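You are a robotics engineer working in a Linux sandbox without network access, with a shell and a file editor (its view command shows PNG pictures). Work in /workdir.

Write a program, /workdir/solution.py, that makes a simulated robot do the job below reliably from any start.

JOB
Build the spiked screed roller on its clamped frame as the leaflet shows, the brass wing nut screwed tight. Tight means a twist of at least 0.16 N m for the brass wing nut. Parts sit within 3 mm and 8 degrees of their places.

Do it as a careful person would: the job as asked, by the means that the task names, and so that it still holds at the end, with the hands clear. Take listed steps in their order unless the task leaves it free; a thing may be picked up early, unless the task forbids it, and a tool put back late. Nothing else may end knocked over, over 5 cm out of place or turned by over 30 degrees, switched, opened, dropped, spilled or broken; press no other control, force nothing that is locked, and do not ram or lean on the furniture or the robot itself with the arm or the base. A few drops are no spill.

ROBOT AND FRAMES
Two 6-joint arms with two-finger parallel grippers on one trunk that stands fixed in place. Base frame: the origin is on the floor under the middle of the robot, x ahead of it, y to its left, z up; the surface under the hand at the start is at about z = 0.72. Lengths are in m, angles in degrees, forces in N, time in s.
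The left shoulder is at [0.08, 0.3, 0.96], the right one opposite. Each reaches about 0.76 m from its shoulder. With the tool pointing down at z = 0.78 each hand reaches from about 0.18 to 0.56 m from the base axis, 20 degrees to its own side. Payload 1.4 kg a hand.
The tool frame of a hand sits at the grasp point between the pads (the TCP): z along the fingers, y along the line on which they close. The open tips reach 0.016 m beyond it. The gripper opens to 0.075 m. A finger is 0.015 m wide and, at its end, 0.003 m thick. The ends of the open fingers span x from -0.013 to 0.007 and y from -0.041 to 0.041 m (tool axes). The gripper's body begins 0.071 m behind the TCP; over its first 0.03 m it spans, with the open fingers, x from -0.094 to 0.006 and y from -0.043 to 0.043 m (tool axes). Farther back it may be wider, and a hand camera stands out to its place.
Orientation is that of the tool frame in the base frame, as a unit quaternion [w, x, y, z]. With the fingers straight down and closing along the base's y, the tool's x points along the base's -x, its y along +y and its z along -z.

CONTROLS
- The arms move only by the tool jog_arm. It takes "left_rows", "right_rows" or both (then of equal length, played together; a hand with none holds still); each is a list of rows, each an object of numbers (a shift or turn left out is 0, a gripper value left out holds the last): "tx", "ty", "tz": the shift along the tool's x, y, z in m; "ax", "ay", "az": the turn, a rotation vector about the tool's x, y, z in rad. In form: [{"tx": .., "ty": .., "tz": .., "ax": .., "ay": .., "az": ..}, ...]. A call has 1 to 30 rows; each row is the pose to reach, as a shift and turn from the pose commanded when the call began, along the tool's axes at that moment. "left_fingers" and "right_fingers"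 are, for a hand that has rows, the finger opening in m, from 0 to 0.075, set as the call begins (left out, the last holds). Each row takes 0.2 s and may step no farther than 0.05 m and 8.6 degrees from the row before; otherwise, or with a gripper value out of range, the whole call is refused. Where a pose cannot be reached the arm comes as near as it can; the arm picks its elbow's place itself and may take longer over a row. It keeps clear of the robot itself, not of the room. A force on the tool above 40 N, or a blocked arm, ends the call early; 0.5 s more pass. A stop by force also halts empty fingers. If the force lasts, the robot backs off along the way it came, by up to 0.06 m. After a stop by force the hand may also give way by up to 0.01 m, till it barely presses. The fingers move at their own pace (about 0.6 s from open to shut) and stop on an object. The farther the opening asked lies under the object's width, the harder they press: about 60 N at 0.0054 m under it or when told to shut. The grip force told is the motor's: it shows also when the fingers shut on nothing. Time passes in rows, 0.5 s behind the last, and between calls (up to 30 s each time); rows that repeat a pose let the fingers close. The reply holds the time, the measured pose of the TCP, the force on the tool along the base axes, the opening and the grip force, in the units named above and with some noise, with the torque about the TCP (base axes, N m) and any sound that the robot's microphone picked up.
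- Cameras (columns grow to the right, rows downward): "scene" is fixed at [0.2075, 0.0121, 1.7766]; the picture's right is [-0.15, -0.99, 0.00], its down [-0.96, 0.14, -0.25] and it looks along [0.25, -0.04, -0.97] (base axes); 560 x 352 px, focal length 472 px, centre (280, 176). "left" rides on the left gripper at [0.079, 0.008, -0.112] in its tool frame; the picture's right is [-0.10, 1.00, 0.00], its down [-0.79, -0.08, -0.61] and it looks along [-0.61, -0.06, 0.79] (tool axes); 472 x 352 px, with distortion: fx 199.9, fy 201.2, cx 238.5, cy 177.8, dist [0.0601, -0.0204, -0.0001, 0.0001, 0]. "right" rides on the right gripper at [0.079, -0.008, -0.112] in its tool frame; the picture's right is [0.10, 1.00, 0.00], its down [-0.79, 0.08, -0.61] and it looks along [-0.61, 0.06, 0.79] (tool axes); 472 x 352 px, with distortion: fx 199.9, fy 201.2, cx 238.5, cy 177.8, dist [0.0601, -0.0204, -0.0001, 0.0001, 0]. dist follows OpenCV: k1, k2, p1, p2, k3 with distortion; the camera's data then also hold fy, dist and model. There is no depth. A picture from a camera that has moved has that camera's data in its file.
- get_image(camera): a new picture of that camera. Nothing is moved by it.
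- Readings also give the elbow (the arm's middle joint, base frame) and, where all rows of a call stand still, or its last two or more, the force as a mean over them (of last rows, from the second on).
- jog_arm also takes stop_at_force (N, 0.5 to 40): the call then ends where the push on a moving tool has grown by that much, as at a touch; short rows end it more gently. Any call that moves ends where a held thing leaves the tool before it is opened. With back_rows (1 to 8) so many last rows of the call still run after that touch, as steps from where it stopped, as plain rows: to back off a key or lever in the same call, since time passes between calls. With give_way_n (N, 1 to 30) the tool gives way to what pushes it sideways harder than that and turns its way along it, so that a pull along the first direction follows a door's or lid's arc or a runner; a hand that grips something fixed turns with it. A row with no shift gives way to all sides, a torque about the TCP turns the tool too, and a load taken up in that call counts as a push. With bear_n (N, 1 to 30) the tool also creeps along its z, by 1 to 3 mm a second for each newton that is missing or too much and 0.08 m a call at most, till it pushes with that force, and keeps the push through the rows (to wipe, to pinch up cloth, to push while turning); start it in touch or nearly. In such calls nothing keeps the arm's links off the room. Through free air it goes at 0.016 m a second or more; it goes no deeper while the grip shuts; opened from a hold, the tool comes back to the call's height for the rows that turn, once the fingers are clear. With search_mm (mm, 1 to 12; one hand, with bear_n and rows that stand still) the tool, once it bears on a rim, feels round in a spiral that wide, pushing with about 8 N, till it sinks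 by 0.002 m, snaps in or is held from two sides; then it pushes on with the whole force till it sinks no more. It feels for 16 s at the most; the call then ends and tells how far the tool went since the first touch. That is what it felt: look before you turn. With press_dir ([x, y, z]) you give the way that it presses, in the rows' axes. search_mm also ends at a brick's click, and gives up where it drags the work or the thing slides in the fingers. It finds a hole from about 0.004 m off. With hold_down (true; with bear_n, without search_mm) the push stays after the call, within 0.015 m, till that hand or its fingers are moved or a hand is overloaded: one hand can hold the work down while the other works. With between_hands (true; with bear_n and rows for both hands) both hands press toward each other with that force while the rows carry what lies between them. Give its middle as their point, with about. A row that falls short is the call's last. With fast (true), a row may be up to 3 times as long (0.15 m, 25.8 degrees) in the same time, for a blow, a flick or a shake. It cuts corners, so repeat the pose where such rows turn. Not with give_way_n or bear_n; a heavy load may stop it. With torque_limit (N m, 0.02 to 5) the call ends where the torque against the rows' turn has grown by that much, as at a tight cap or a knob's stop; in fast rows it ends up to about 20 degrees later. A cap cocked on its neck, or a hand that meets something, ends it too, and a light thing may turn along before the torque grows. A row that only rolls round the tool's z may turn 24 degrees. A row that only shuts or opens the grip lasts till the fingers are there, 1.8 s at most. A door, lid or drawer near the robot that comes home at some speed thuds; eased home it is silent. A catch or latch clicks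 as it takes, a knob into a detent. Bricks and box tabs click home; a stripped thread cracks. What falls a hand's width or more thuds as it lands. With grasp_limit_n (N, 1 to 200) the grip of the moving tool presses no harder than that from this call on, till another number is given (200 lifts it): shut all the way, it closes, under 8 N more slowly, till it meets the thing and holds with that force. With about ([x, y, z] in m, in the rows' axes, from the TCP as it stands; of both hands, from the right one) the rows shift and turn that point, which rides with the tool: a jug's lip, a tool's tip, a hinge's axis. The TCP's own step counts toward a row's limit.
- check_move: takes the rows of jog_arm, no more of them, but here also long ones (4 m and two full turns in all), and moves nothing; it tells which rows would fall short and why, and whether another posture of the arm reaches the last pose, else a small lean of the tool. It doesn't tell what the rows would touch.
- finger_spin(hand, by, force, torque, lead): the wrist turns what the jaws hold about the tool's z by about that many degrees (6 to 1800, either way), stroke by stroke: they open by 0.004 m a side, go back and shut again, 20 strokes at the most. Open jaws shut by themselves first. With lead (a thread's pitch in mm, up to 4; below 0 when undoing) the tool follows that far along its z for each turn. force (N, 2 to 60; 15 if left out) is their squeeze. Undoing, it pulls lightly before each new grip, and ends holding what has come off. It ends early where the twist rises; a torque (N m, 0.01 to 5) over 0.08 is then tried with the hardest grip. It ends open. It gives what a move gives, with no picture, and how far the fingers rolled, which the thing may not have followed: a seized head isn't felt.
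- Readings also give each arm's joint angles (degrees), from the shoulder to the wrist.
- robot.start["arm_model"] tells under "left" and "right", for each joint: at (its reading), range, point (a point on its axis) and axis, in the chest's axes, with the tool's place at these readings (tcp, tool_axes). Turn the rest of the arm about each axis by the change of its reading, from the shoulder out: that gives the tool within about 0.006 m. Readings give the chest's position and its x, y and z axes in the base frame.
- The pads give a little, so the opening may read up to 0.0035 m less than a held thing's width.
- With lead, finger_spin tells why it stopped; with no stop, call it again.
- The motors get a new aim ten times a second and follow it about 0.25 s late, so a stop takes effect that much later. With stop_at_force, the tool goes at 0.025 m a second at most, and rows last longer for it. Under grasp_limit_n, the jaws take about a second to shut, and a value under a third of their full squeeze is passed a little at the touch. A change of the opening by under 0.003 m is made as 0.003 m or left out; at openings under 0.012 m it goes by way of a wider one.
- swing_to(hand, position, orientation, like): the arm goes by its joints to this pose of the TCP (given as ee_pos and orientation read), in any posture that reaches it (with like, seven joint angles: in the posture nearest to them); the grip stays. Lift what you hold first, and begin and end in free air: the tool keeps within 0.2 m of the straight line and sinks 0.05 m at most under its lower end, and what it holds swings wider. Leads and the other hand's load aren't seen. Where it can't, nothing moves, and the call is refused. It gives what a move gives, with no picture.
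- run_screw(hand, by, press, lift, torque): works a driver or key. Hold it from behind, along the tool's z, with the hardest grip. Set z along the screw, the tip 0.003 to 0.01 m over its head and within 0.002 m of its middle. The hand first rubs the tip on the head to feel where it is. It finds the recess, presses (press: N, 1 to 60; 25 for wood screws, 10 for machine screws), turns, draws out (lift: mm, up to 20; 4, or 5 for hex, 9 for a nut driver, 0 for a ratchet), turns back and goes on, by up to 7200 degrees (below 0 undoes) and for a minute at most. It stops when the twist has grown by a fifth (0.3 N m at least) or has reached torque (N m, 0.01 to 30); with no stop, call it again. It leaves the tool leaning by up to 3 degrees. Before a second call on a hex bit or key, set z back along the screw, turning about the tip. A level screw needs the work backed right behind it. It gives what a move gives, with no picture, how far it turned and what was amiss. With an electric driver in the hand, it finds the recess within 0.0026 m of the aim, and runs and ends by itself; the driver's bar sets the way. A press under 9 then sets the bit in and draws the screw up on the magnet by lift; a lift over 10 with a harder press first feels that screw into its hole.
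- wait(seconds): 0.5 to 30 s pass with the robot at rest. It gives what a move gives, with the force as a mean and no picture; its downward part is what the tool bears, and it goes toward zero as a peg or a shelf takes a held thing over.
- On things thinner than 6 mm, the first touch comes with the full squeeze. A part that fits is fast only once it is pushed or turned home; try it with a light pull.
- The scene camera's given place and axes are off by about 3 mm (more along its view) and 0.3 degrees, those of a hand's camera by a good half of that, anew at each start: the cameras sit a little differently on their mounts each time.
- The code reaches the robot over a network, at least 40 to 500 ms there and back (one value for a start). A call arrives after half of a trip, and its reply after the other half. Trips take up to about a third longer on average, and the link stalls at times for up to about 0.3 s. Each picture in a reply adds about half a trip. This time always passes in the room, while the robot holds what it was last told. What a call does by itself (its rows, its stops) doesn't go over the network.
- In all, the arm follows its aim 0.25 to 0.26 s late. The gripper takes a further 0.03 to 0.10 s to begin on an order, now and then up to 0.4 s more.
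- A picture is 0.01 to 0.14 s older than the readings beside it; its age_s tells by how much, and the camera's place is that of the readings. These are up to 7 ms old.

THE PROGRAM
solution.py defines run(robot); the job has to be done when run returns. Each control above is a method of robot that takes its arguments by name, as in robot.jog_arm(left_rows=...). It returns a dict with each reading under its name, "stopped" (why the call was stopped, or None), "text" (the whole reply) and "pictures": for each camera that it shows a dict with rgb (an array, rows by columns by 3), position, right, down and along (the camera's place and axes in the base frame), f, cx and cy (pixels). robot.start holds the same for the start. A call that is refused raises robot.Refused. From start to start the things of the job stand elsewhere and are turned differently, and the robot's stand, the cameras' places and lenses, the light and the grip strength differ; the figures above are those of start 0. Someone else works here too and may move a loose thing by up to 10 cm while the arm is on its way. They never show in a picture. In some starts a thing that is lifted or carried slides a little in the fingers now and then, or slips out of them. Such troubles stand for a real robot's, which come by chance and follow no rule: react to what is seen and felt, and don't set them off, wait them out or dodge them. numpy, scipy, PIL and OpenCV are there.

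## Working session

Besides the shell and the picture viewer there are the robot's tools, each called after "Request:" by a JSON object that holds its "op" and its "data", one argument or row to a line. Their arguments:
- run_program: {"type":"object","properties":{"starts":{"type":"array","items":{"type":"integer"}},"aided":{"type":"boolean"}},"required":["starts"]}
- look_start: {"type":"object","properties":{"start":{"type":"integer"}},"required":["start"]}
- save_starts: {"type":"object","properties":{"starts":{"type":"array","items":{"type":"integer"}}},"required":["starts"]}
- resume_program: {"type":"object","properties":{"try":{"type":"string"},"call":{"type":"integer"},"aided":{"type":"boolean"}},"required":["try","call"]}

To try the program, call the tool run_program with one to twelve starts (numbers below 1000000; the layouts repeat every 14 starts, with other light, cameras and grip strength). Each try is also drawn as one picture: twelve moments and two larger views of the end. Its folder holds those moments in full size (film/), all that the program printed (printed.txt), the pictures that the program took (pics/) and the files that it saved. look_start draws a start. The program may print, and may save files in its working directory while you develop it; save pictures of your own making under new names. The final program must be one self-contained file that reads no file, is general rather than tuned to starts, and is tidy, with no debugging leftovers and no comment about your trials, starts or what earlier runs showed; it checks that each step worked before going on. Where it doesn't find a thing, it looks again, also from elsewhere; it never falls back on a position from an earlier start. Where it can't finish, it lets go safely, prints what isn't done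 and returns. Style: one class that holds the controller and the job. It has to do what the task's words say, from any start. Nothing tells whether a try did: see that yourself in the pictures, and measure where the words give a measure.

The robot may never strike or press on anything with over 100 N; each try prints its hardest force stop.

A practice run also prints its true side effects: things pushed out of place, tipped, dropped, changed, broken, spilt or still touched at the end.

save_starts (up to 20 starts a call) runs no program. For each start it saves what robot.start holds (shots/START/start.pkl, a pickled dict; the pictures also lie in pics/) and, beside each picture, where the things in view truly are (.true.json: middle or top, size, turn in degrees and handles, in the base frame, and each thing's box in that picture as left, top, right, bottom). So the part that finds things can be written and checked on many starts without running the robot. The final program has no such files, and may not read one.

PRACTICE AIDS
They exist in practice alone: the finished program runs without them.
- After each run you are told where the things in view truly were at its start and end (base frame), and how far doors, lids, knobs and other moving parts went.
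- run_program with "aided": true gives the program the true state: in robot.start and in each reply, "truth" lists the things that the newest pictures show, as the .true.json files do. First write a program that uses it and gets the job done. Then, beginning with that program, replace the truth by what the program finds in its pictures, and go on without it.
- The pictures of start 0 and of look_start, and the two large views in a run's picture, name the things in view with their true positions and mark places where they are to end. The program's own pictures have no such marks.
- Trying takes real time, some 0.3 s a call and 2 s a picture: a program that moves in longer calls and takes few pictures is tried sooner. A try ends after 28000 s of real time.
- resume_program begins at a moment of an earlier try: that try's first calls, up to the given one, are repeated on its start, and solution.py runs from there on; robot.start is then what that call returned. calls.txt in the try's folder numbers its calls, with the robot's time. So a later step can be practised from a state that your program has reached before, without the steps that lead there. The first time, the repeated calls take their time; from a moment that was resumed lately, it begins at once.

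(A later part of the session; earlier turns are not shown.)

```bash
cd /workdir; cat src/c_control.py src/d_plan.py
```

```text
ORDER = ("disc", "core") + ("ring",) * 8 + ("disc", "collar", "nut")
PARKED = {hand: (np.array([0.19, 0.53 * SIDE[hand], 1.05]), tool(60 * DEG * SIDE[hand], 20 * DEG)) for hand in HANDS}
MOST_SETBACKS = 9
WIDEST, LEEWAY, PEG_CLEAR = 0.075, 0.014, 0.035
FULL_GRIP, FIRM_GRIP, LIGHT_GRIP, GENTLE_GRIP, EMPTY = 200, 45, 30, 20, 0.001
NUT_SEAT, NUT_CLEAR, PITCH, TWIST = TIP - 0.0095, 0.056, 0.00125, 0.35
FIRST_STROKE, WING_PLAY, WING_REACH = 70 * DEG, 22 * DEG, 56 * DEG
PUSH = {"ring": 2.5, "disc": 2.5, "collar": 2.5, "core": 2.0}
STAR = ((0, 0), (1, 0), (-1, 0), (0.7, 0.7), (-0.7, -0.7), (0.7, -0.7), (-0.7, 0.7), (0, 1), (0, -1), (0, 0))
# Tries at the axle: how far ahead and aside of its measured place, and how many degrees a ring is turned.
RETRIES = ((0, 0, 0), (0, 0, 0), (0.003, 0, 6), (-0.003, 0, -6), (0, 0.0025, 0), (0, -0.0025, 0), (0.006, 0, 12), (-0.006, 0, -12))


class RollerBuilder:
    """Drives both arms in calibrated coordinates and does the job with them.

    A step that did not work raises RuntimeError.
    """

    def __init__(self, robot):
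        self.robot = robot
        self.reading = robot.start
        self.errors = {"left": ERROR_MEAN.copy(), "right": ERROR_MEAN.copy(), "scene": np.zeros(30)}
        self.command = {hand: self.read_pose(hand) for hand in HANDS}
        self.aim = {hand: self.pose(hand) for hand in HANDS}
        self.lead = {hand: np.zeros(3) for hand in HANDS}
        self.hand = None
        self.held = self.gripped = None
        self.frame = self.leaflet = self.block = None
        self.loose, self.bare_spots, self.built = [], [], []
        self.cleared = 0.3
        self.key_yaw = 0.0
        self.felt_on = self.tight = False
        self.misses = 0
        self.chance = np.random.default_rng(0)

    # ------------------------------------------------------------ moving

    def read_pose(self, hand):
        R = Rotation.from_quat(np.roll(self.reading[hand + "_orientation"], -1)).as_matrix()
        return np.array(self.reading[hand + "_ee_pos"], float), R

    def as_true(self, hand, p, R):
        return corrected(hand, self.errors[hand], inverse(hand, p, R)[0], p, R)

    def as_read(self, hand, p, R):
        p_read, R_read = p, R
        for _ in range(3):
            p_true, R_true = self.as_true(hand, p_read, R_read)
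            p_read, R_read = p_read + p - p_true, R @ back(R_true) @ R_read
        return p_read, R_read

    def pose(self, hand):
        """Where the tool truly is."""
        return self.as_true(hand, *self.read_pose(hand))

    def take_pose(self, hand):
        """Goes on from where the hand is, as the robot does after a stop."""
        self.command[hand], self.aim[hand] = self.read_pose(hand), self.pose(hand)

    def opening(self, hand):
        return self.reading[hand + "_gripper_width"]

    def commands(self, hand, poses, step):
        """The commanded poses, a row apart, that lead through these true poses."""
        legs, last = [], self.command[hand]
        for p, R in poses:
            legs.append(between(last, self.as_read(hand, p + self.lead[hand], R), step))
            last = legs[-1][0][-1], legs[-1][1][-1]
        return np.concatenate([leg[0] for leg in legs]), np.concatenate([leg[1] for leg in legs])

    def rows(self, hand, p, R):
        p0, R0 = self.command[hand]
        return {hand + "_rows": [dict(zip(("tx", "ty", "tz", "ax", "ay", "az"), row))
                                 for row in np.c_[(p - p0) @ R0, turn_vector(R0.T @ R)].tolist()]}

    def follow(self, hand, poses, step=0.03, **options):
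        """Takes the tool through these poses. False if it was stopped on the way."""
        p, R = self.commands(hand, poses, step)
        for first in range(0, len(p), 30):
            ps, Rs = p[first:first + 30], R[first:first + 30]
            self.reading = self.robot.jog_arm(**self.rows(hand, ps, Rs), **options)
            if self.reading["stopped"]:
                self.take_pose(hand)
                return False
            self.command[hand] = ps[-1], Rs[-1]
        self.aim[hand] = poses[-1]
        return True

    def glide(self, hand, poses, step=0.03):
        """A move through free air."""
        if not self.follow(hand, poses, step):
            raise RuntimeError("a move was stopped: " + self.reading["stopped"])

    def shift(self, hand, by, step=0.01):
        p, R = self.aim[hand]
        self.glide(hand, [(p + by, R)], step)

    def settle(self, hand, within=0.001, tries=4):
        """Leads the soft arm by as much as it lags until it is where it was sent. Gives what is still missing."""
        for _ in range(tries):
            missing = self.aim[hand][0] - self.pose(hand)[0]
            if length(missing * [1, 1, 0.5]) < within:
                break
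            self.lead[hand] = (self.lead[hand] + 0.8 * missing.clip(-0.008, 0.008)).clip(-0.016, 0.016)
            self.glide(hand, [self.aim[hand]])
        return self.aim[hand][0] - self.pose(hand)[0]

    def grip(self, hand, opening, force=FULL_GRIP):
        still = [np.array([value] * 2) for value in self.command[hand]]
        self.reading = self.robot.jog_arm(**self.rows(hand, *still), grasp_limit_n=force,
                                          **{hand + "_fingers": float(min(opening, WIDEST))})
        if self.reading["stopped"]:
            self.command[hand] = self.read_pose(hand)
        return self.opening(hand)

    def swing(self, hand, p, R):
        """Goes by the joints, high above the table. False if the pose cannot be had."""
        read = self.as_read(hand, p, R)
        q, margin = inverse(hand, *read)
        if margin < 3 * DEG:
            return False
        q, sign = q / DEG, -SIDE[hand]
        try:
            self.reading = self.robot.swing_to(
                hand=hand, position=read[0].tolist(), orientation=np.roll(Rotation.from_matrix(read[1]).as_quat(), 1).tolist(),
                like=np.array([sign * q[0], q[1], 0, q[2], q[3], sign * q[4] + 90, sign * q[5]]).tolist())
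        except self.robot.Refused:
            return False
        self.command[hand], self.aim[hand] = read, (p, R)
        if self.reading["stopped"]:
            self.take_pose(hand)
        return not self.reading["stopped"]

    def rise(self, hand):
        """Lifts a hand from where it begins to above everything on the table, and parks it."""
        p, R = self.aim[hand]
        self.glide(hand, [(p + 0.05 * Z, R), (at_height(p - 0.04 * heading(tool_yaw(R)), 1.03), tool(tool_yaw(R), 25 * DEG))])
        self.swing(hand, *PARKED[hand])

    def travel(self, goal, then=()):
        """Takes the working hand to the goal on a clear way. False if it cannot get there or to the poses after it."""
        for way in itertools.islice(self.ways(self.hand, goal), 4):
            p, R = self.commands(self.hand, way + list(then), 0.03)
            some = np.unique(np.linspace(0, len(p) - 1, 30).round().astype(int))
            if "every row is in reach" in self.robot.check_move(**self.rows(self.hand, p[some], R[some]))["text"]:
                self.glide(self.hand, way)
                return True
        return False

    def use(self, hand):
        """Makes this the working hand, or with None neither; the other one is parked."""
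        if self.hand not in (None, hand) and not self.travel(PARKED[self.hand]):
            raise RuntimeError("there is no clear way to park the %s hand" % self.hand)
        self.hand = hand

    # ------------------------------------------------------------ looking

    def look(self, camera):
        picture = self.robot.get_image(camera=camera)["pictures"][camera]
        view = make_view(camera, picture, self.opening(camera) if camera in HANDS else None)
        view.q = inverse(camera, *self.read_pose(camera))[0] if camera in HANDS else np.zeros(6)
        self.place_camera(view)
        view.clear = clear_pixels(view)
        return view

    def place_camera(self, view):
        view.p, view.R = corrected_camera(view.camera, self.errors[view.camera], view.q, *view.read)

    def survey(self, centre):
        """Pictures of the work from above by both hands, taken in postures that differ in every joint."""
        views = []
        for hand in HANDS:
            toward = bearing(centre - SHOULDER[hand])
            for swing, out, z, tilt, aside, roll in SURVEY:
                swing += np.clip(toward / DEG, -30, 30) + self.chance.uniform(-5, 5)
                p = at_height(SHOULDER[hand] + out * heading(swing * DEG), z)
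                yaw = bearing(centre + 0.25 * heading(toward) - p) + aside * DEG
                if self.swing(hand, p, tool(yaw, tilt * DEG) @ spin(2, roll * DEG)):
                    self.reading = self.robot.wait(seconds=0.5)
                    views.append(self.look(hand))
            self.swing(hand, *PARKED[hand])
        return views

    def recalibrate(self, views, marks, sightings, softness):
        self.errors, marks = adjust(self.errors, marks, sightings, softness)
        for view in views:
            self.place_camera(view)
        return marks

    def calibrate(self, views, marks):
        """Finds the arms' errors from where the rings show in the views; `marks` are the rings' rough places."""
        looks = USUAL["ring"]
        middle = looks.height * Z
        blobs = [(view, project(view, peaks(evidence([view], looks.height, looks.cue), 12, 0.08) + middle)) for view in views]
        marks = marks + middle
        for gate in (30, 14, 6):
            sightings = []
            for view, pixels in blobs:
                gaps = length(project(view, marks)[:, None] - pixels)
                sightings += [(view, i, pixels[gaps[i].argmin()]) for i in range(len(marks))
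                              if len(pixels) and gaps[i].min() < gate and gaps[:, gaps[i].argmin()].argmin() == i]
            marks = self.recalibrate(views, marks, sightings, gate / 10)
        rings = [fit_turning(nearest_views(views, p, 4), SHAPES["ring"], p, looks.rests, 0.002) for p in marks - middle]
        sightings = [(view, i, sighting(view, SHAPES["ring"], ring.p, ring.R, 0.002)) for i, ring in enumerate(rings)
                     for view in nearest_views(views, ring.p, 24)]
        sightings = [s for s in sightings if s[2] is not None]
        if len(sightings) < 50:
            raise RuntimeError("the rings do not show well enough to calibrate the arms")
        self.recalibrate(views, np.array([ring.p for ring in rings]), sightings, 0.3)
        for hand in HANDS:
            self.aim[hand] = self.as_true(hand, *self.command[hand])

    def open_ground(self, without=None, plate=False):
        """A map of where a part may lie: before the leaflet and clear of the known parts, the axle and maybe its plate."""
        x, y, _ = np.moveaxis((GRID - self.frame.p) @ self.frame.R, -1, 0)
        free = (x > -0.25) & (abs(y) < 0.48) & ((GRID - self.leaflet.p) @ self.leaflet.R[:, 0] < 0)
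        free &= (np.hypot(x, y) > 0.02) & (plate | (abs(x - 0.03) > 0.05) | (abs(y) > 0.04))
        for thing in self.loose:
            if thing is not without:
                free &= apart(GRID, middle_of(thing)) > RADIUS[thing.kind] + 0.004
        return free

    def lacking(self, kind):
        """How many of the parts of this kind that are still to be fitted have not been found."""
        return ORDER[len(self.built):].count(kind) - sum(thing.kind == kind for thing in self.loose)

    def take_stock(self, views):
        """Finds the parts that are still to be fitted. What is missing is sought again as it may lie after a fall."""
        self.loose = []
        for fallen, kind in itertools.product((False, True), USUAL):
            wanted = self.lacking(kind)
            guises = [USUAL[kind]] + [looks for looks in FALLEN if fallen and looks.kind == kind] if wanted else []
            found = [thing for looks in guises for thing in find(views, looks, wanted + 3, self.open_ground(plate=fallen))]
            for thing in sorted(found, key=lambda thing: -thing.likeness)[:1 if fallen else wanted]:
                if thing.likeness > 1:
                    self.loose.append(thing)
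                    self.cleared = max(self.cleared, abs((thing.p - self.frame.p) @ self.frame.R[:, 1]) + 0.05)
                    if kind == "core" and not fallen:
                        self.block = thing.p

    def get_bearings(self):
        """Calibrates the arms and finds the frame and the parts."""
        for hand in HANDS:
            self.rise(hand)
        views = [self.look("scene")]
        marks = np.array([ring.p for ring in find(views, USUAL["ring"], 14)[:8]])
        if len(marks) < 4:
            raise RuntimeError("the rings are not in sight")
        views += self.survey(marks.mean(0))
        self.calibrate(views, marks)
        self.frame = find_frame(views)
        if self.frame.score < 0.2:
            raise RuntimeError("the frame is not in sight")
        self.leaflet = find_leaflet(views, self.frame)
        self.take_stock(views)
        self.bare_spots = spots_among(self.frame, self.loose)

    def search(self):
        """Looks for the loose parts anew, from somewhat other places each time."""
        self.use(None)
        self.take_stock([self.look("scene")] + self.survey(self.frame.p + self.chance.uniform(-0.1, 0.1, 3)))

    # ------------------------------------------------------------ planning

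    def seat(self):
        """The height at which the next part's foot comes to rest."""
        return TABLE + AXLE_SHOULDER + sum(HEIGHT[kind] for kind in self.built if kind not in ("core", "nut"))

    def posts(self, without=None, axle=True):
        posts = posts_of_frame(self.frame) + [post for thing in self.loose if thing is not without for post in posts_of(thing)]
        if self.block is not None:
            posts += [(*self.block[:2], 0.04, TABLE, TABLE + BLOCK_HEIGHT)]
            if not (without and without.kind == "core" and upright(without)):
                posts += [(*self.block[:2], 0.005, TABLE, TABLE + 0.04)]
        if axle:
            x, y, _ = self.frame.p
            posts += [(x, y, 0.005, TABLE, TIP), (x, y, 0.029 if "ring" in self.built else 0.02, TABLE, self.seat())]
            if "core" in self.built:
                posts += [(x, y, 0.012, TABLE, CORE_TOP)]
            if "nut" in self.built:
                posts += [(x, y, 0.02, TABLE, TIP + HEIGHT["nut"])]
        return np.array(posts)

    def room(self, hand, p, R, opening, posts, held=None):
        """For each pose, how far the arm keeps from things, from its joints' limits and from the robot's body."""
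        balls = hand_balls(hand, opening)
        if held:
            levels = np.linspace(0, HEIGHT[held.kind], 2 + int(HEIGHT[held.kind] / 0.02))
            rim = np.vstack([circle(RADIUS[held.kind], z, 8) for z in levels]) @ held.R.T + held.p
            balls = np.vstack([balls, np.c_[rim, np.zeros(len(rim))]])
        arm = arm_balls(hand, inverse(hand, p, R)[0])
        points = np.hstack([balls[:, :3] @ back(R) + p[:, None], arm]).astype(np.float32)
        radii = np.r_[balls[:, 3], np.full(arm.shape[1], 0.034)]
        board = (points - self.leaflet.p) @ self.leaflet.R @ spin(1, LEAFLET_LEAN)
        beside = (points - self.frame.p) @ self.frame.R
        gaps = np.minimum.reduce([post_distance(points, posts.astype(np.float32)),
                                  box_distance(board, np.array([-0.007, -0.22, -0.1]), np.array([1, 0.22, 0.32])),
                                  np.maximum(self.cleared - abs(beside[..., 1]), beside[..., 2] - 0.021),
                                  np.where(radii > 0, beside[..., 2], 1)]) - radii
        read = self.as_read(hand, p, R)
        body = body_distance(points + (read[0] - p)[:, None]) - radii
        return Record(things=gaps.min(1), joints=inverse(hand, *read)[1], body=body.min(1))

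    def burden(self, hand, ps, R, opening, posts, held=None):
        """For tools with the axes R, the strain in the worst of several places that each has to pass."""
        cost = np.zeros(len(R))
        for p in ps:
            cost[inverse(hand, p, R)[1] < -6 * DEG] = np.inf
        for p in ps:
            able = np.isfinite(cost)
            if able.any():
                cost[able] = np.maximum(cost[able], strain(self.room(hand, p[able], R[able], opening, posts, held)))
        return cost

    def ways(self, hand, goal):
        """Clear ways from where the hand is to the goal, as lists of poses, the shortest first."""
        start, posts = self.aim[hand], self.posts()

        def room(p, R):
            return self.room(hand, p, R, self.opening(hand), posts, self.held)

        def stations(pose):
            p, R = pose
            yaw, reach = bearing(p - SHOULDER[hand]), apart(p, SHOULDER[hand])
            return [pose] + [(at_height(SHOULDER[hand] + out * heading(yaw), z), axes)
                             for z in (0.87, 0.99, 1.07) if z > p[2] - 0.03
                             for out in (reach, reach - 0.07, 0.34) for axes in (R, tool(yaw, 35 * DEG))]

        ends = np.array([start[0], goal[0]])
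        at_ends = room(ends, np.array([start[1], goal[1]]))
        firsts, lasts, known = stations(start), stations(goal), {}

        def clear(a, b, gap):
            if (id(a), id(b)) not in known:
                p, R = between(a, b, 0.02)
                known[id(a), id(b)] = room(p, R), 0.15 * length(p[:, None] - ends) - 0.004
            left, gain = known[id(a), id(b)]
            return ((left.things > (at_ends.things + gain).min(1).clip(None, gap)) & (left.joints > DEG)
                    & (left.body > (at_ends.body + gain).min(1).clip(None, gap - 0.01))).all()

        options = sorted(([start, a, b, goal] for a in firsts for b in lasts), key=lambda way: sum(map(effort, way, way[1:])))
        for gap, way in itertools.product((0.022, 0.012), options):
            if clear(start, way[1], gap) and clear(way[2], goal, gap) and clear(way[1], way[2], gap):
                yield [pose for before, pose in zip(way, way[1:]) if pose is not before] or [goal]

    def plan_fitting(self, hand, held):
        """The tool's axes for lowering the held part along the axle, and how low its foot can be brought.

        None if there are none. The nut needs room for its first clockwise stroke as well.
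        """
        R = spin(2, self.key_yaw + np.arange(0, 360, 60 if held.kind == "ring" else 10) * DEG) @ held.R.T
        lowest = max(self.seat(), TIP - (held.p[2] + 0.052) / max(-held.R[2, 2], 0.1))
        over, low = (at_height(self.frame.p, z) - R @ held.p for z in (TIP + 0.03, lowest))
        opening, posts = WIDTH[held.kind] + LEEWAY, self.posts(axle=False)
        cost = np.maximum(self.burden(hand, [low, over, low - 0.045 * heading(tool_yaw(R))], R, opening, posts),
                          self.burden(hand, [at_height(self.frame.p, TIP) - leaned(R) @ held.p], leaned(R), opening, posts))
        fall = lowest - self.seat()
        cost += fall / 0.03 + 10 * (fall > 0.075) + (wrap(tool_yaw(R) - bearing(self.frame.p - SHOULDER[hand])) / (30 * DEG)) ** 2
        if held.kind == "nut":
            cost += np.mean([np.roll(cost, k) for k in range(round(FIRST_STROKE / (10 * DEG)) + 1)], 0)
        best = (cost + effort(self.aim[hand], (over, R))).argmin()
        return Record(R=R[best], lowest=lowest, cost=cost[best]) if np.isfinite(cost[best]) else None

    def plan_turning(self):
        """The hands and tilts for turning the nut, each with the yaws between which it can swing, the widest first."""
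        options = []
        for hand, tilt in itertools.product(HANDS, np.array([50, 45, 55, 60]) * DEG):
            middle, swings = bearing(self.frame.p - SHOULDER[hand]), np.arange(0, 85, 5) * DEG
            R = tool(middle + np.r_[swings, -swings], tilt)
            room = self.room(hand, around_hub(at_height(self.frame.p, NUT_SEAT), R), R, NUT_CLEAR, self.posts(axle=False))
            free = ((room.joints > 6 * DEG) & (room.things > 0.008) & (room.body > 0.01)).reshape(2, -1)
            up, down = swings[np.maximum(free.cumprod(1).sum(1) - 1, 0)]
            options.append(Record(hand=hand, tilt=tilt, middle=middle, first=middle + up, last=middle - down))
        return sorted(options, key=lambda option: -round(min(option.first - option.last, 140 * DEG) + 0.1 * (option.hand == self.hand), 3))

    def plan_grasps(self, thing, uses=("fit", "raise", "shift")):
        """The ways to take the thing, the best first."""
        grasps, posts = [], self.posts(thing)
        lift = PEG_CLEAR if thing.kind == "core" and upright(thing) else 0.003
        for style, hand in itertools.product(grip_styles(thing), HANDS):
            if style.use not in uses:
                continue
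            yaws, tilts = (a.ravel() for a in np.meshgrid(style.yaws, style.tilts))
            R, opening = tool(yaws, tilts), min(style.span + LEEWAY, WIDEST)
            ahead = heading(yaws) * np.copysign(1, tilts)[:, None]
            p = gripping(style.point, R, TABLE)
            cost = self.burden(hand, [p, p + lift * Z], R, opening, posts) + effort(self.aim[hand], (p, R))
            able = np.flatnonzero(np.isfinite(cost))
            if not len(able):
                continue
            backs = np.array([0.0, 0.03, 0.06, -0.03])
            readies = [p[able] + max(lift, 0.025) * Z - back * ahead[able] for back in backs]
            views = [ready + 0.055 * Z - np.copysign(0.03, back) * ahead[able] for ready, back in zip(readies, backs)]
            ways = np.array([self.burden(hand, [view, ready, (view + ready) / 2, (ready + p[able]) / 2], R[able], opening, posts)
                             + 10 * abs(back) for ready, view, back in zip(readies, views, backs)])
            fittings = {}
            for n, (i, way) in enumerate(zip(able, ways.argmin(0))):
                held, use = in_hand(style.part, p[i], R[i]), style.use
                total = cost[i] + 0.5 * ways[way, n] + (tilts[i] > 47 * DEG) + style.cost
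                if use == "fit":
                    key = tilts[i], thing.kind == "ring" and round(yaws[i] / DEG) % 60
                    if key not in fittings:
                        fittings[key] = self.plan_fitting(hand, held)
                    use = "fit" if fittings[key] else "shift"
                    total += fittings[key].cost if fittings[key] else 0
                if np.isfinite(total) and use in uses:
                    grasps.append(Record(thing=thing, hand=hand, use=use, held=held, width=style.width, opening=opening,
                                         leeway=0.008 if use == "shift" else 0.004, deep=style.deep,
                                         cost=total + 12 * (use == "shift"), R=R[i], p=p[i], lift=lift,
                                         ready=readies[way][n], view=views[way][n], onward=np.zeros(3)))
        return sorted(grasps, key=lambda grasp: grasp.cost)

    def plan_drags(self, thing, opening):
        """The ways to draw the thing along the table to where it can be gripped, the best first.

        With an opening it is pinched anyhow. Without, it goes under the closed fingertips, and a tool
        that is rolled onto its side is then low enough to reach under the handle.
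        """
        if thing.kind == "core" and upright(thing):
            return []
        drags, posts, middle = [], self.posts(thing), middle_of(thing)
        body = thing.p + thing.R[:, 2] * HUB_HEIGHT / 2 if thing.kind == "nut" else middle
        yaws, tilts, rolls = box(np.arange(0, 360, 10), (20, 35, 50, 62), (0,) if opening else (0, -45, 45, -90, 90)).T * DEG
        R = tool(yaws, tilts) @ spin(2, rolls)
        on_top = at_height(body, 2 * body[2] - TABLE) - apply(R, np.outer(0.0085 * np.cos(rolls) - 0.0035, X) + 0.016 * Z)
        p, ready = gripping(middle, R, TABLE) if opening else on_top, on_top + 0.012 * Z
        view = ready + 0.06 * Z * np.cos(tilts)[:, None] - 0.07 * heading(yaws) * np.sin(tilts)[:, None]
        costs = {hand: self.burden(hand, [p, ready, (ready + view) / 2, view], R, opening, posts) + abs(rolls)
                 + effort(self.aim[hand], (p, R)) for hand in HANDS}
        moves = self.chance.permutation(self.bare_spots - at_height(middle, TABLE))
        gaps = post_distance(at_height(middle, TABLE + 0.003) + moves[:, None] * np.linspace(0, 1, 8)[:, None], posts)
        free = gaps.min(1) >= np.minimum(gaps[:, 0], RADIUS[thing.kind] + 0.004)
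        for move, hand in itertools.product(moves[free & (abs(length(moves) - 0.075) < 0.05)], HANDS):
            some = np.argsort(costs[hand])[:30]
            passed = [p[some] + move / 2] + [a[some] + move for a in (p, ready, view)]
            cost = costs[hand][some] + self.burden(hand, passed, R[some], opening, posts)
            if np.isfinite(cost.min()) and len(drags) < 20:
                place, thing.p, i = thing.p, thing.p + move, some[cost.argmin()]
                then = min((grasp.cost for grasp in self.plan_grasps(thing)), default=40)
                thing.p = place
                drags.append(Record(thing=thing, hand=hand, use="drag", opening=opening, R=R[i], p=p[i], ready=ready[i], view=view[i],
                                    onward=move, cost=(8 if opening else 12) + cost.min() + 0.5 * then + 20 * length(move)))
        return sorted(drags, key=lambda drag: drag.cost)

    def plan_set_down(self, hand, held, stand_up):
        """Poses at which to let go of the held part so that it can be taken better, the best first."""
        now = self.aim[hand][1]
        rise = (tool(0, TILTS) @ held.R)[:, 2, 2]
        askew = np.arccos(rise.clip(-1, 1)) if stand_up or (now @ held.R)[2, 2] > 0.7 else abs(np.arcsin(rise.clip(-1, 1)))
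        tilt = TILTS[(askew + 0.3 * abs(TILTS - tool_tilt(now))).argmin()]
        posts = self.posts()
        spots = self.bare_spots[post_distance(self.bare_spots + 0.003 * Z, posts) > RADIUS[held.kind] + 0.025]
        spots, yaws = spots[self.chance.integers(len(spots), size=600)], self.chance.uniform(-np.pi, np.pi, 600)
        R = tool(yaws, tilt)
        lowest = (R[0, 2] @ np.vstack([np.vstack(SHAPES[held.kind][0].pieces) @ held.R.T + held.p, FINGER_CORNERS]).T).min()
        p = spots - R @ middle_of(held)
        p[:, 2] = TABLE + 0.0015 - lowest
        cost = self.burden(hand, [p, p + 0.06 * Z], R, self.opening(hand) + LEEWAY, posts)
        options = []
        for i in np.flatnonzero(cost < np.percentile(cost[np.isfinite(cost)], 60) + 0.5)[:24] if np.isfinite(cost).any() else ():
            lands = landed(in_room(held, p[i], R[i]))
            onward = self.plan_grasps(lands, ("fit", "raise"))
            options.append(Record(p=p[i], R=R[i], lands=lands, cost=cost[i] + (onward[0].cost if onward else 100)))
        return sorted(options, key=lambda option: option.cost)
```

```bash
cd /workdir; sed -n 1,260p src/e_job.py
```

```text
    # ------------------------------------------------------------ taking parts

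    def forget(self, thing):
        self.loose = [other for other in self.loose if other is not thing]

    def approach(self, things):
        """Brings a hand to where it can look at one of these things and take it. Gives the grasp.

        After misses it chooses more freely, so as not to repeat them.
        """
        plans = [self.plan_grasps(thing) for thing in things]
        if not any(grasp.cost + self.misses ** 2 < 18 for plan in plans for grasp in plan):
            openings = (0.0, WING_SPAN + 0.008) if things[0].kind == "nut" else (0.0,)
            plans += [self.plan_drags(thing, opening) for thing in things[:2] for opening in openings]
        ranked = [(grasp.cost + rank / 4 + self.chance.uniform(0, self.misses ** 2), grasp) for plan in plans
                  for rank, grasp in enumerate(plan) if rank & (rank + 1) == 0]
        for _, grasp in sorted(ranked, key=lambda entry: entry[0])[:16]:
            self.use(grasp.hand)
            if abs(self.opening(grasp.hand) - grasp.opening) > 0.003:
                self.grip(grasp.hand, grasp.opening)
            if self.travel((grasp.view, grasp.R), then=[(p, grasp.R) for p in (grasp.ready, grasp.p, grasp.p + grasp.onward)]):
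                return grasp
        raise RuntimeError("the %s cannot be reached" % things[0].kind)

    def locate(self, grasp):
        """Measures the part with the hand's camera and lets the grasp follow. False if it has to be planned anew."""
        thing, view = grasp.thing, self.look(self.hand)
        kind, turns = thing.kind, [3 * DEG * Z] * (thing.kind in KEYED or not upright(thing))
        if kind == "nut" and abs(thing.R[2, 2]) < 0.2:
            turns.append(12 * DEG * thing.R[:, 2])
        found = fit([view], SHAPES[kind], thing.p, thing.R, freedom([0.0025 * X, 0.0025 * Y], turns), (2, 1, 0.5), 0.002)
        if found.score < 1.4 * LEAST_SCORE[kind] or kind == "nut":
            allowed = self.open_ground(thing) & (apart(GRID, thing.p) < 0.13)
            other = max(find([view], USUAL[kind], 2, allowed), key=lambda other: other.score, default=found)
            found = other if other.score > 1.1 * found.score else found
        if found.score < LEAST_SCORE[kind]:
            raise RuntimeError("the %s is not where it was" % kind)
        turning, moved = turn_vector(found.R @ thing.R.T), apart(found.p, thing.p)
        turn = spin(2, turning[2])
        grasp.p, grasp.ready, grasp.view = (found.p + turn @ (p - thing.p) for p in (grasp.p, grasp.ready, grasp.view))
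        grasp.R, thing.p, thing.R = turn @ grasp.R, found.p, found.R
        return moved < 0.007 and abs(turning[2]) < 12 * DEG and length(turning) < 25 * DEG

    def pick_up(self, grasp):
        """Takes the part, after a last look from close by. False if it is not there or not felt in the fingers."""
        hand, thing, R = grasp.hand, grasp.thing, grasp.R
        self.glide(hand, [(grasp.ready, R)])
        self.settle(hand, 0.002, 2)
        in_sight = heading(tool_yaw(R)) if tool_tilt(R) < 15 * DEG else Z
        found = fit([self.look(hand)], SHAPES[thing.kind], thing.p, thing.R, freedom([0.0015 * R[:, 1], 0.0015 * in_sight]))
        taken = found.score > 0.7 * LEAST_SCORE[thing.kind]
        if taken:
            self.glide(hand, [(grasp.p + (found.p - thing.p) * [1, 1, 0], R)], 0.01)
            taken, p = length(self.settle(hand)) < 0.005, self.aim[hand][0]
        if taken:
            if grasp.deep:
                self.glide(hand, [strained(hand, (p - 0.003 * Z, R), p + 0.016 * R[:, 2], -Z)])
            missing = p - self.pose(hand)[0]
            width = self.grip(hand, 0, GENTLE_GRIP if grasp.deep else FULL_GRIP)
            taken = max(grasp.width - grasp.leeway, EMPTY) < width < grasp.width + grasp.leeway
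        if not taken:
            self.lead[hand] = np.zeros(3)
            self.grip(hand, grasp.opening)
            self.glide(hand, [(grasp.ready, R), (grasp.view, R)], 0.015)
            return False
        self.forget(thing)
        self.held = self.gripped = Record(kind=thing.kind, p=grasp.held.p + missing @ R * [1, 0, 1], R=grasp.held.R)
        self.glide(hand, [(p + grasp.lift * Z, R)], 0.01)
        self.glide(hand, [(grasp.ready, R), (grasp.view, R)], 0.015)
        return True

    def drag(self, grasp):
        """Pinches the part, or presses the closed fingertips onto it, and draws it along the table."""
        hand, R, end = grasp.hand, grasp.R, grasp.p + grasp.onward
        self.glide(hand, [(grasp.ready, R)], 0.015)
        self.settle(hand)
        pressed = [strained(hand, (p, R), p + 0.016 * R[:, 2], -(1 if grasp.opening else 2.5) * Z) for p in (grasp.p, end)]
        self.glide(hand, [(grasp.p, R), pressed[0]], 0.005)
        self.grip(hand, 0, GENTLE_GRIP)
        self.follow(hand, [pressed[1], (end, R)], 0.005)
        self.grip(hand, grasp.opening)
        grasp.thing.p = grasp.thing.p + grasp.onward
        self.glide(hand, [(p + grasp.onward, R) for p in (grasp.ready, grasp.view)], 0.01)

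    def check_grip(self):
        if self.opening(self.hand) < EMPTY:
            raise RuntimeError("the %s has left the fingers" % self.held.kind)

    def measure_held(self, view):
        """Finds how the part sits in the fingers. False if it has slid far from where it was gripped."""
        self.check_grip()
        kind, (p, R) = self.held.kind, self.pose(self.hand)
        if self.opening(self.hand) < 0.008:
            return kind == "nut"
        part = in_room(self.gripped, p, R)
        twists = [2 * DEG * part.R[:, 2]] * (kind in KEYED)
        found = fit([view], SHAPES[kind], part.p, part.R, freedom([0.001 * R[:, 1], 0.0015 * Z], twists), stiffness=0.01)
        steady = found.score > HELD_SCORE[kind]
        if not steady:
            ways = freedom([0.001 * R[:, 1], 0.005 * R[:, 0], 0.005 * R[:, 2]], [8 * DEG * R[:, 1]] + twists,
                           part.p - p - 0.012 * R[:, 2])
            other = fit([view], SHAPES[kind], part.p, part.R, ways, (3, 1.3, 0.5), 0.01)
            steady = other.score < 1.2 * found.score and found.score > 0.7 * HELD_SCORE[kind]
            found = found if steady else other
        found.kind = kind
        self.held = in_hand(found, p, R)
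        return steady

    def let_go(self):
        """Opens the fingers. Gives where the part was let go."""
        hand = self.hand
        part, self.held = in_room(self.held, *self.pose(hand)), None
        self.grip(hand, max(self.opening(hand), 0.01) + LEEWAY)
        return part

    def back_off(self):
        """Draws the open fingers away from the axle, or up from the table."""
        p, R = self.aim[self.hand]
        at_axle = apart(p, self.frame.p) < 0.04
        self.shift(self.hand, 0.02 * Z - 0.045 * heading(tool_yaw(R)) if at_axle else max(TABLE + 0.08 - p[2], 0) * Z, 0.015)

    def set_down(self, stand_up=False):
        """Puts the held part on a bare spot of the table, turned so that it can be taken well."""
        hand = self.hand
        for spot in self.plan_set_down(hand, self.held, stand_up)[:8]:
            if self.travel((spot.p + 0.06 * Z, spot.R), then=[(spot.p, spot.R)]):
                self.glide(hand, [(spot.p + 0.012 * Z, spot.R)], 0.015)
                self.settle(hand, 0.002, 2)
                if self.follow(hand, [(spot.p, spot.R)], 0.004):
                    self.settle(hand, 0.001, 2)
                self.loose.append(landed(self.let_go()))
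                return self.back_off()
        raise RuntimeError("there is no place to put the %s down" % self.held.kind)

    def fetch(self, kind):
        """Gets a part of this kind into a hand, held so that it can go onto the axle."""
        things = [thing for thing in self.loose if thing.kind == kind]
        for _ in range(14):
            if not things:
                raise RuntimeError("no %s is in sight" % kind)
            grasp = self.approach(things)
            things = [grasp.thing]
            if not self.locate(grasp):
                continue
            if grasp.use == "drag":
                self.drag(grasp)
                self.misses += 0.5
                continue
            if not self.pick_up(grasp):
                self.misses += 1
                continue
            if grasp.use == "fit":
                return
            if grasp.use == "raise":
                self.measure_held(self.look(self.hand))
            self.set_down(grasp.use == "raise")
            things = self.loose[-1:]
        raise RuntimeError("the %s cannot be taken in a useful way" % kind)

    # ------------------------------------------------------------ fitting parts

    def foot(self):
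        """Where the held part's foot is."""
        return in_room(self.held, *self.pose(self.hand)).p

    def holding(self, foot, R, force=(0, 0, 0)):
        """Where to send the tool to have the held part's foot there, pushing with this force (ahead, aside, up)."""
        return strained(self.hand, (foot - R @ self.held.p, R), foot, spin(2, tool_yaw(R)) @ force)

    def sight_axle(self, view):
        """Where the axle stands, as this view shows it."""
        bare = max(self.seat(), CORE_TOP if "core" in self.built else TIP - 0.04)
        shape = solid([cylinder(0.004, bare - TABLE, AXLE_TIP, 16)])
        across = heading(bearing(self.frame.p - view.p) + np.pi / 2)
        return fit([view], shape, self.frame.p, self.frame.R, freedom([0.0015 * across]), stiffness=0.01).p

    def sight_core(self, view, axle):
        """Corrects the core's turn, which is known from the last part that went on, if the view shows it otherwise."""
        ways = freedom([0.001 * view.R[:, 0], 0.001 * Z], [5 * DEG * Z])
        top = max((fit([view], solid([hexagon(0.02, 0)]), at_height(axle, CORE_TOP), spin(2, self.key_yaw + turn * DEG), ways)
                   for turn in (0, -15, 15, 30)), key=lambda found: found.score)
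        if top.score > 0.28 and abs(wrap(bearing(top.R[:, 0]) - self.key_yaw, 60 * DEG)) > 7 * DEG:
            self.key_yaw = bearing(top.R[:, 0])

    def line_up(self, doubtful=False):
        """Holds the part over the axle's tip and measures both by eye. Gives the plan for fitting it, and the axle's place."""
        hand, kind = self.hand, self.held.kind
        over = at_height(self.frame.p, TIP + 0.015 + 0.4 * RADIUS[kind])
        plan = self.plan_fitting(hand, self.held)
        for _ in range(3):
            if not plan or not self.travel(self.holding(over, plan.R), then=[
                    self.holding(over, leaned(plan.R)), self.holding(at_height(over, plan.lowest), plan.R)]):
                break
            self.settle(hand, 0.0015, 2)
            view = self.look(hand)
            if not self.measure_held(view) and kind != "core":
                raise RuntimeError("the %s has slid in the fingers" % kind)
            axle = self.sight_axle(view)
            if kind == "ring" and doubtful:
                self.sight_core(view, axle)
            before, plan = plan, self.plan_fitting(hand, self.held)
            if plan and length(turn_vector(before.R.T @ plan.R)) < 13 * DEG:
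                return plan, axle
        raise RuntimeError("the %s cannot be held over the axle" % kind)

    def sweep(self, mouth, R):
        """Wipes the part, its far edge raised, across `mouth` until its hole hooks on, and rights it."""
        hand, ahead = self.hand, heading(tool_yaw(R))
        start, down = mouth - 0.0035 * ahead, PUSH[self.held.kind]
        self.glide(hand, [self.holding(at_height(mouth - 0.002 * ahead, self.foot()[2]), leaned(R)),
                          self.holding(start + 0.006 * Z, leaned(R))], 0.008)
        self.settle(hand, 0.001, 2)
        path = [self.holding(start + 0.005 * (1 - s) * Z, leaned(R), (0.25 * s * s * down, 0, -s * s * down))
                for s in np.linspace(0.2, 1, 5)]
        path += [self.holding(start + 0.0075 * s * ahead, leaned(R), ((0.25 + 0.75 * s) * down, 0, -down))
                 for s in np.linspace(0, 1, 14)]
        path += [self.holding(mouth + (0.001 + 0.003 * s) * ahead, leaned(R, s), ((1 + s) * down / 2, 0, s - 1 - down))
                 for s in np.linspace(1, 0, 8)]
        self.glide(hand, path)

    def rock(self, R, pushes, down):
        """Presses the part down where it is while pushing it to these sides in turn. Gives where its foot is then."""
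        foot = self.foot()
        self.glide(self.hand, [self.holding(foot, R, (2.5 * ahead, 2.5 * aside, -down)) for ahead, aside in pushes], 0.015)
        return self.foot()

    def slide_on(self, mouth, plan):
        """Works the part down the axle as far as the hand can take it. False if the axle is not felt to hold it."""
        for _ in range(3):
            if self.foot()[2] > mouth[2] - 0.011:
                self.rock(plan.R, STAR, 3)
        if self.foot()[2] > mouth[2] - 0.006:
            return False
        ends = [self.rock(plan.R, [(0, aside)], 0.5) for aside in (1, -1)]
        if apart(*ends) > 0.011:
            return False
        centre, catches = np.mean(ends, 0), 0
        while catches < 3 and self.foot()[2] > plan.lowest + 0.003:
            before = self.foot()[2]
            goal = at_height(centre, max(before - 0.025, plan.lowest - 0.001))
            self.glide(self.hand, [self.holding(goal, plan.R, (0, 0, -0.5))], 0.006)
            if self.foot()[2] > max((before + goal[2]) / 2, plan.lowest + 0.003):
                self.rock(plan.R, STAR, 3)
            catches = catches + 1 if self.foot()[2] > before - 0.003 else 0
        self.glide(self.hand, [self.holding(at_height(centre, self.foot()[2]), plan.R)])
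        return True

    def lift_off(self):
        """Takes the held part straight up until it is clear of the axle."""
        p, R = self.pose(self.hand)
        self.glide(self.hand, [(p, R), (p + max(TIP + 0.025 - self.foot()[2], 0) * Z, R)], 0.008)

    def leave_on(self):
        """Lets go of the part on the axle and notes how it is turned."""
        part, self.felt_on = self.let_go(), True
        self.back_off()
        if part.kind in KEYED:
            self.key_yaw = bearing(part.R[:, 0])
```

```bash
cd /workdir; sed -n 261,502p src/e_job.py
```

```text
    def put_on(self):
        """Feels the held part onto the axle, takes it down as far as the hand can go and lets go."""
        kind = self.held.kind
        for tries, (ahead, aside, twist) in enumerate(RETRIES):
            plan, axle = self.line_up(tries + self.misses > 1)
            plan.R = spin(2, twist * DEG * (kind == "ring")) @ plan.R
            mouth = at_height(axle, CORE_TOP if kind == "ring" else TIP) + spin(2, tool_yaw(plan.R)) @ [ahead, aside, 0]
            self.sweep(mouth, plan.R)
            if self.slide_on(mouth, plan):
                return self.leave_on()
            self.lift_off()
        raise RuntimeError("the %s does not go onto the axle" % kind)

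    def rake(self, start, R):
        """Rubs the level nut from side to side on the axle's tip while moving it ahead, so that its bore drops on.

        The push to each side is learned from how far the last stroke to that side went.
        """
        hand, axes = self.hand, spin(2, tool_yaw(R))
        self.glide(hand, [self.holding(at_height(start, self.foot()[2]), R), self.holding(start + 0.006 * Z, R)], 0.008)
        self.settle(hand, 0.001, 2)
        self.glide(hand, [self.holding(start + 0.005 * (1 - s) * Z, R, (0.8 * s * s, 0, -2 * s * s)) for s in np.linspace(0.15, 1, 7)])
        pushes = {side: np.array([0.8, 0.3 * side]) for side in (-1, 1)}
        for way, side in zip(np.linspace(-0.001, 0.008, 22).clip(0), itertools.cycle(pushes)):
            goal = start + axes @ [way, 0.003 * side, 0]
            self.glide(hand, [self.holding(goal, R, (*pushes[side], -2))], 0.006)
            pushes[side] = (pushes[side] + 110 * ((goal - self.foot()) @ axes)[:2]).clip(-1.25, 1.25)
            if self.foot()[2] < start[2] - 0.008:
                break

    def screw_on(self, tip):
        """Turns the nut on the axle's tip while pressing it down. False if a pull then lifts it off."""
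        hand, foot = self.hand, self.foot()
        if foot[2] < tip[2] - 0.008 and apart(foot, tip) > 0.007:
            return False
        p, R = self.pose(hand)
        self.glide(hand, [strained(hand, (tip + turn @ (p - tip), turn @ R), tip, -2.5 * Z)
                          for turn in spin(2, -np.linspace(0, FIRST_STROKE, 16))])
        p, R = self.pose(hand)
        self.glide(hand, [strained(hand, (p, R), tip, 3 * Z)], 0.004)
        if self.pose(hand)[0][2] > p[2] + 0.009:
            return False
        self.glide(hand, [(p, R)], 0.004)
        return True

    def start_nut(self):
        """Gets the held nut onto its thread and lets go. Every try draws it a little farther out of the fingers."""
        for behind in (0.0035, 0.005, 0.007):
            plan, axle = self.line_up()
            tip = at_height(axle, TIP)
            self.rake(tip - behind * heading(tool_yaw(plan.R)), plan.R)
            if self.screw_on(tip):
                self.check_grip()
                return self.leave_on()
            self.lift_off()
        raise RuntimeError("the nut does not take its thread")

    # ------------------------------------------------------------ checking the stack

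    def inspect(self, level):
        """Pictures of the axle at this height, each from another place."""
        self.use(self.hand or min(HANDS, key=lambda hand: apart(SHOULDER[hand], self.frame.p)))
        for aside, above in ((0, 0.05), (30, 0.05), (-30, 0.05), (0, 0.1), (-15, 0.14)):
            yaw = bearing(self.frame.p - SHOULDER[self.hand]) + aside * DEG
            if self.travel((at_height(self.frame.p - 0.07 * heading(yaw), level + above), tool(yaw, 35 * DEG))):
                yield self.look(self.hand)

    def sight_fitted(self, view, kind, level, turn=0.0):
        """The best fit of this part on the axle, about this height and turned about so far from how it was left."""
        across = heading(bearing(self.frame.p - view.p) + np.pi / 2)
        ways = freedom([0.001 * across, 0.0015 * Z], [4 * DEG * Z] * (kind in KEYED))
        shape = SHAPES[kind][:1] if kind == "core" else SHAPES[kind]
        return fit([view], shape, at_height(self.frame.p, level), spin(2, self.key_yaw + turn), ways)

    def shows_seated(self, view, kind, level):
        if kind == "ring":
            levels = TABLE + AXLE_SHOULDER + HEIGHT["disc"] + HEIGHT["ring"] * np.arange(0.5, 10)
            around = self.frame.p + 0.0125 * heading(bearing(view.p - self.frame.p) + np.linspace(-20, 20, 5) * DEG)
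            probes = np.array([[at_height(p, z) for p in around] for z in levels])
            blue = blueness(view.rgb)
            shown = sample(blue - np.median(blue), project(view, probes)).mean(1) > 0.4
            return (shown == (np.arange(len(levels)) <= self.built.count("ring"))).all()
        found = self.sight_fitted(view, kind, level)
        return found.score > SEATED_SCORE[kind] and abs(found.p[2] - level) < 0.004 and apart(found.p, self.frame.p) < 0.0033

    def shows_on_axle(self, kind, *levels):
        """Whether a hand's camera shows this part on the axle with its foot at one of these levels."""
        views = self.inspect(levels[0] + min(HEIGHT[kind], 0.07))
        return any(self.shows_seated(view, kind, level) for view in views for level in levels)

    def is_seated(self, kind):
        return self.shows_on_axle(kind, *((TIP - 0.0025, NUT_SEAT) if kind == "nut" else (self.seat(),)))

    # ------------------------------------------------------------ tightening

    def reach_nut(self):
        """Brings a hand up to the nut. Gives the plan for its strokes."""
        top, seat = at_height(self.frame.p, TIP), at_height(self.frame.p, NUT_SEAT)
        for plan in self.plan_turning():
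            self.use(plan.hand)
            self.grip(plan.hand, NUT_CLEAR)
            poses = stroke(top, plan.tilt, plan.middle, plan.first)
            p, R = poses[0]
            if self.travel((p - 0.045 * heading(plan.middle) + 0.02 * Z, R), then=poses + stroke(seat, plan.tilt, plan.first, plan.last)):
                self.glide(plan.hand, poses[:1], 0.015)
                return plan
        raise RuntimeError("no hand can turn the nut")

    def sight_nut(self):
        """Where the nut's foot is and how its wings stand, seen from between the open fingers."""
        view = self.look(self.hand)
        fits = [self.sight_fitted(view, "nut", level, turn * DEG) for level in (TIP - 0.003, NUT_SEAT + 0.001)
                for turn in range(0, 180, 15)]
        found = max(fits, key=lambda found: found.score + 0.1 * (found.R[:, 0] @ heading(self.key_yaw)) ** 2)
        if found.score < SEATED_SCORE["nut"]:
            raise RuntimeError("the nut does not show on the axle")
        return found.p, bearing(found.R[:, 0])

    def twist(self):
        return self.reading[self.hand + "_moment"][2]

    def holds_fast(self, foot, tilt, yaw, idle):
        """Twists the gripped nut on with a firmer grip. True if it withstands more than TWIST."""
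        self.grip(self.hand, 0, FIRM_GRIP)
        for turn in np.arange(2, 13, 2) * DEG:
            self.glide(self.hand, stroke(foot, tilt, yaw - turn + DEG, yaw - turn))
            if self.twist() - idle > 1.5 * TWIST:
                return True
        return self.twist() - idle > TWIST

    def tighten(self):
        """Turns the nut by its hub, stroke by stroke, until it holds fast at the foot of its thread.

        Wings that stand more than WING_PLAY askew to the pads are pushed on by the closing fingers.
        """
        plan = self.reach_nut()
        hand, yaw, fast = plan.hand, plan.middle, False
        foot, self.key_yaw = self.sight_nut()
        for _ in range(60):
            wings = plan.first + WING_REACH - (plan.first + WING_REACH - self.key_yaw) % np.pi
            start = np.clip(wings + 10 * DEG, plan.last, plan.first)
            self.glide(hand, stroke(foot, plan.tilt, yaw, start))
            self.settle(hand, 0.0015, 2)
            idle = self.twist()
            width = self.grip(hand, 0, LIGHT_GRIP)
            if width < 0.008:
                raise RuntimeError("the fingers missed the nut")
            free = self.twist() - idle < TWIST and self.follow(hand, stroke(foot, plan.tilt, start, plan.last), torque_limit=0.45)
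            yaw = start + wrap(tool_yaw(self.pose(hand)[1]) - start)
            if not free or self.twist() - idle > 0.7 * TWIST:
                fast = self.holds_fast(foot, plan.tilt, yaw, idle)
                yaw = start + wrap(tool_yaw(self.pose(hand)[1]) - start)
            self.key_yaw = yaw + (np.pi / 2 if width > 0.03 else min(wings - start, WING_PLAY))
            foot[2] = max(foot[2] - PITCH * (wings - self.key_yaw) / (2 * np.pi), NUT_SEAT - 0.001)
            self.grip(hand, NUT_CLEAR)
            if fast:
                break
        self.back_off()
        if not fast or not self.shows_on_axle("nut", NUT_SEAT):
            raise RuntimeError("the nut is not tight at the foot of its thread")
        self.tight = True

    # ------------------------------------------------------------ the job

    def free_hand(self):
        """Puts down what the working hand holds. False if it holds nothing."""
        hand = self.hand
        if not hand:
            return False
        self.lead[hand] = np.zeros(3)
        if not self.held or self.grip(hand, 0, LIGHT_GRIP) < EMPTY:
            self.held = None
            self.grip(hand, max(self.opening(hand) + LEEWAY, NUT_CLEAR))
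        if self.held and apart(self.foot(), self.frame.p) < 0.04:
            self.lift_off()
        else:
            self.back_off()
        self.take_pose(hand)
        if not self.held:
            return False
        self.set_down()
        return True

    def recover(self):
        """After a setback: frees the hand and finds out where the part in question is.

        It counts as on the axle if two of these hold: it was felt there, it shows there, it is not on the table.
        """
        if self.frame is None or self.free_hand():
            return
        if len(self.built) == len(ORDER):
            self.built, self.felt_on = self.built[:-1], True
        kind = ORDER[len(self.built)]
        signs = self.felt_on + self.is_seated(kind)
        if signs < 2:
            self.search()
            signs += self.lacking(kind) > 0
        self.built += [kind] * (signs >= 2)
        self.felt_on = False

    def add(self, kind):
        self.fetch(kind)
        if kind == "nut":
            self.start_nut()
        else:
            self.put_on()
        if not self.is_seated(kind):
            raise RuntimeError("the %s does not show in its place" % kind)
        self.built.append(kind)
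        self.misses, self.felt_on = 0, False

    def step(self):
        if self.frame is None:
            self.get_bearings()
        elif len(self.built) < len(ORDER):
            self.add(ORDER[len(self.built)])
        else:
            self.tighten()

    def build(self):
        """Works through the steps. A step is given up after several setbacks in a row."""
        setbacks = 0
        while not self.tight and setbacks < MOST_SETBACKS:
            try:
                if setbacks:
                    self.recover()
                self.step()
                setbacks = 0
            except Exception as trouble:
                print("Setback:", trouble)
                setbacks, self.misses = setbacks + 1, self.misses + 1
        try:
            self.free_hand()
            self.use(None)
        except Exception as trouble:
            print("The hand could not be cleared away:", trouble)
        missing = ["fitting the " + kind for kind in ORDER[len(self.built):]] + ["tightening the nut"]
        print("The roller is built and its nut is tight." if self.tight else "Not done: " + ", ".join(missing))


def run(robot):
    RollerBuilder(robot).build()
```

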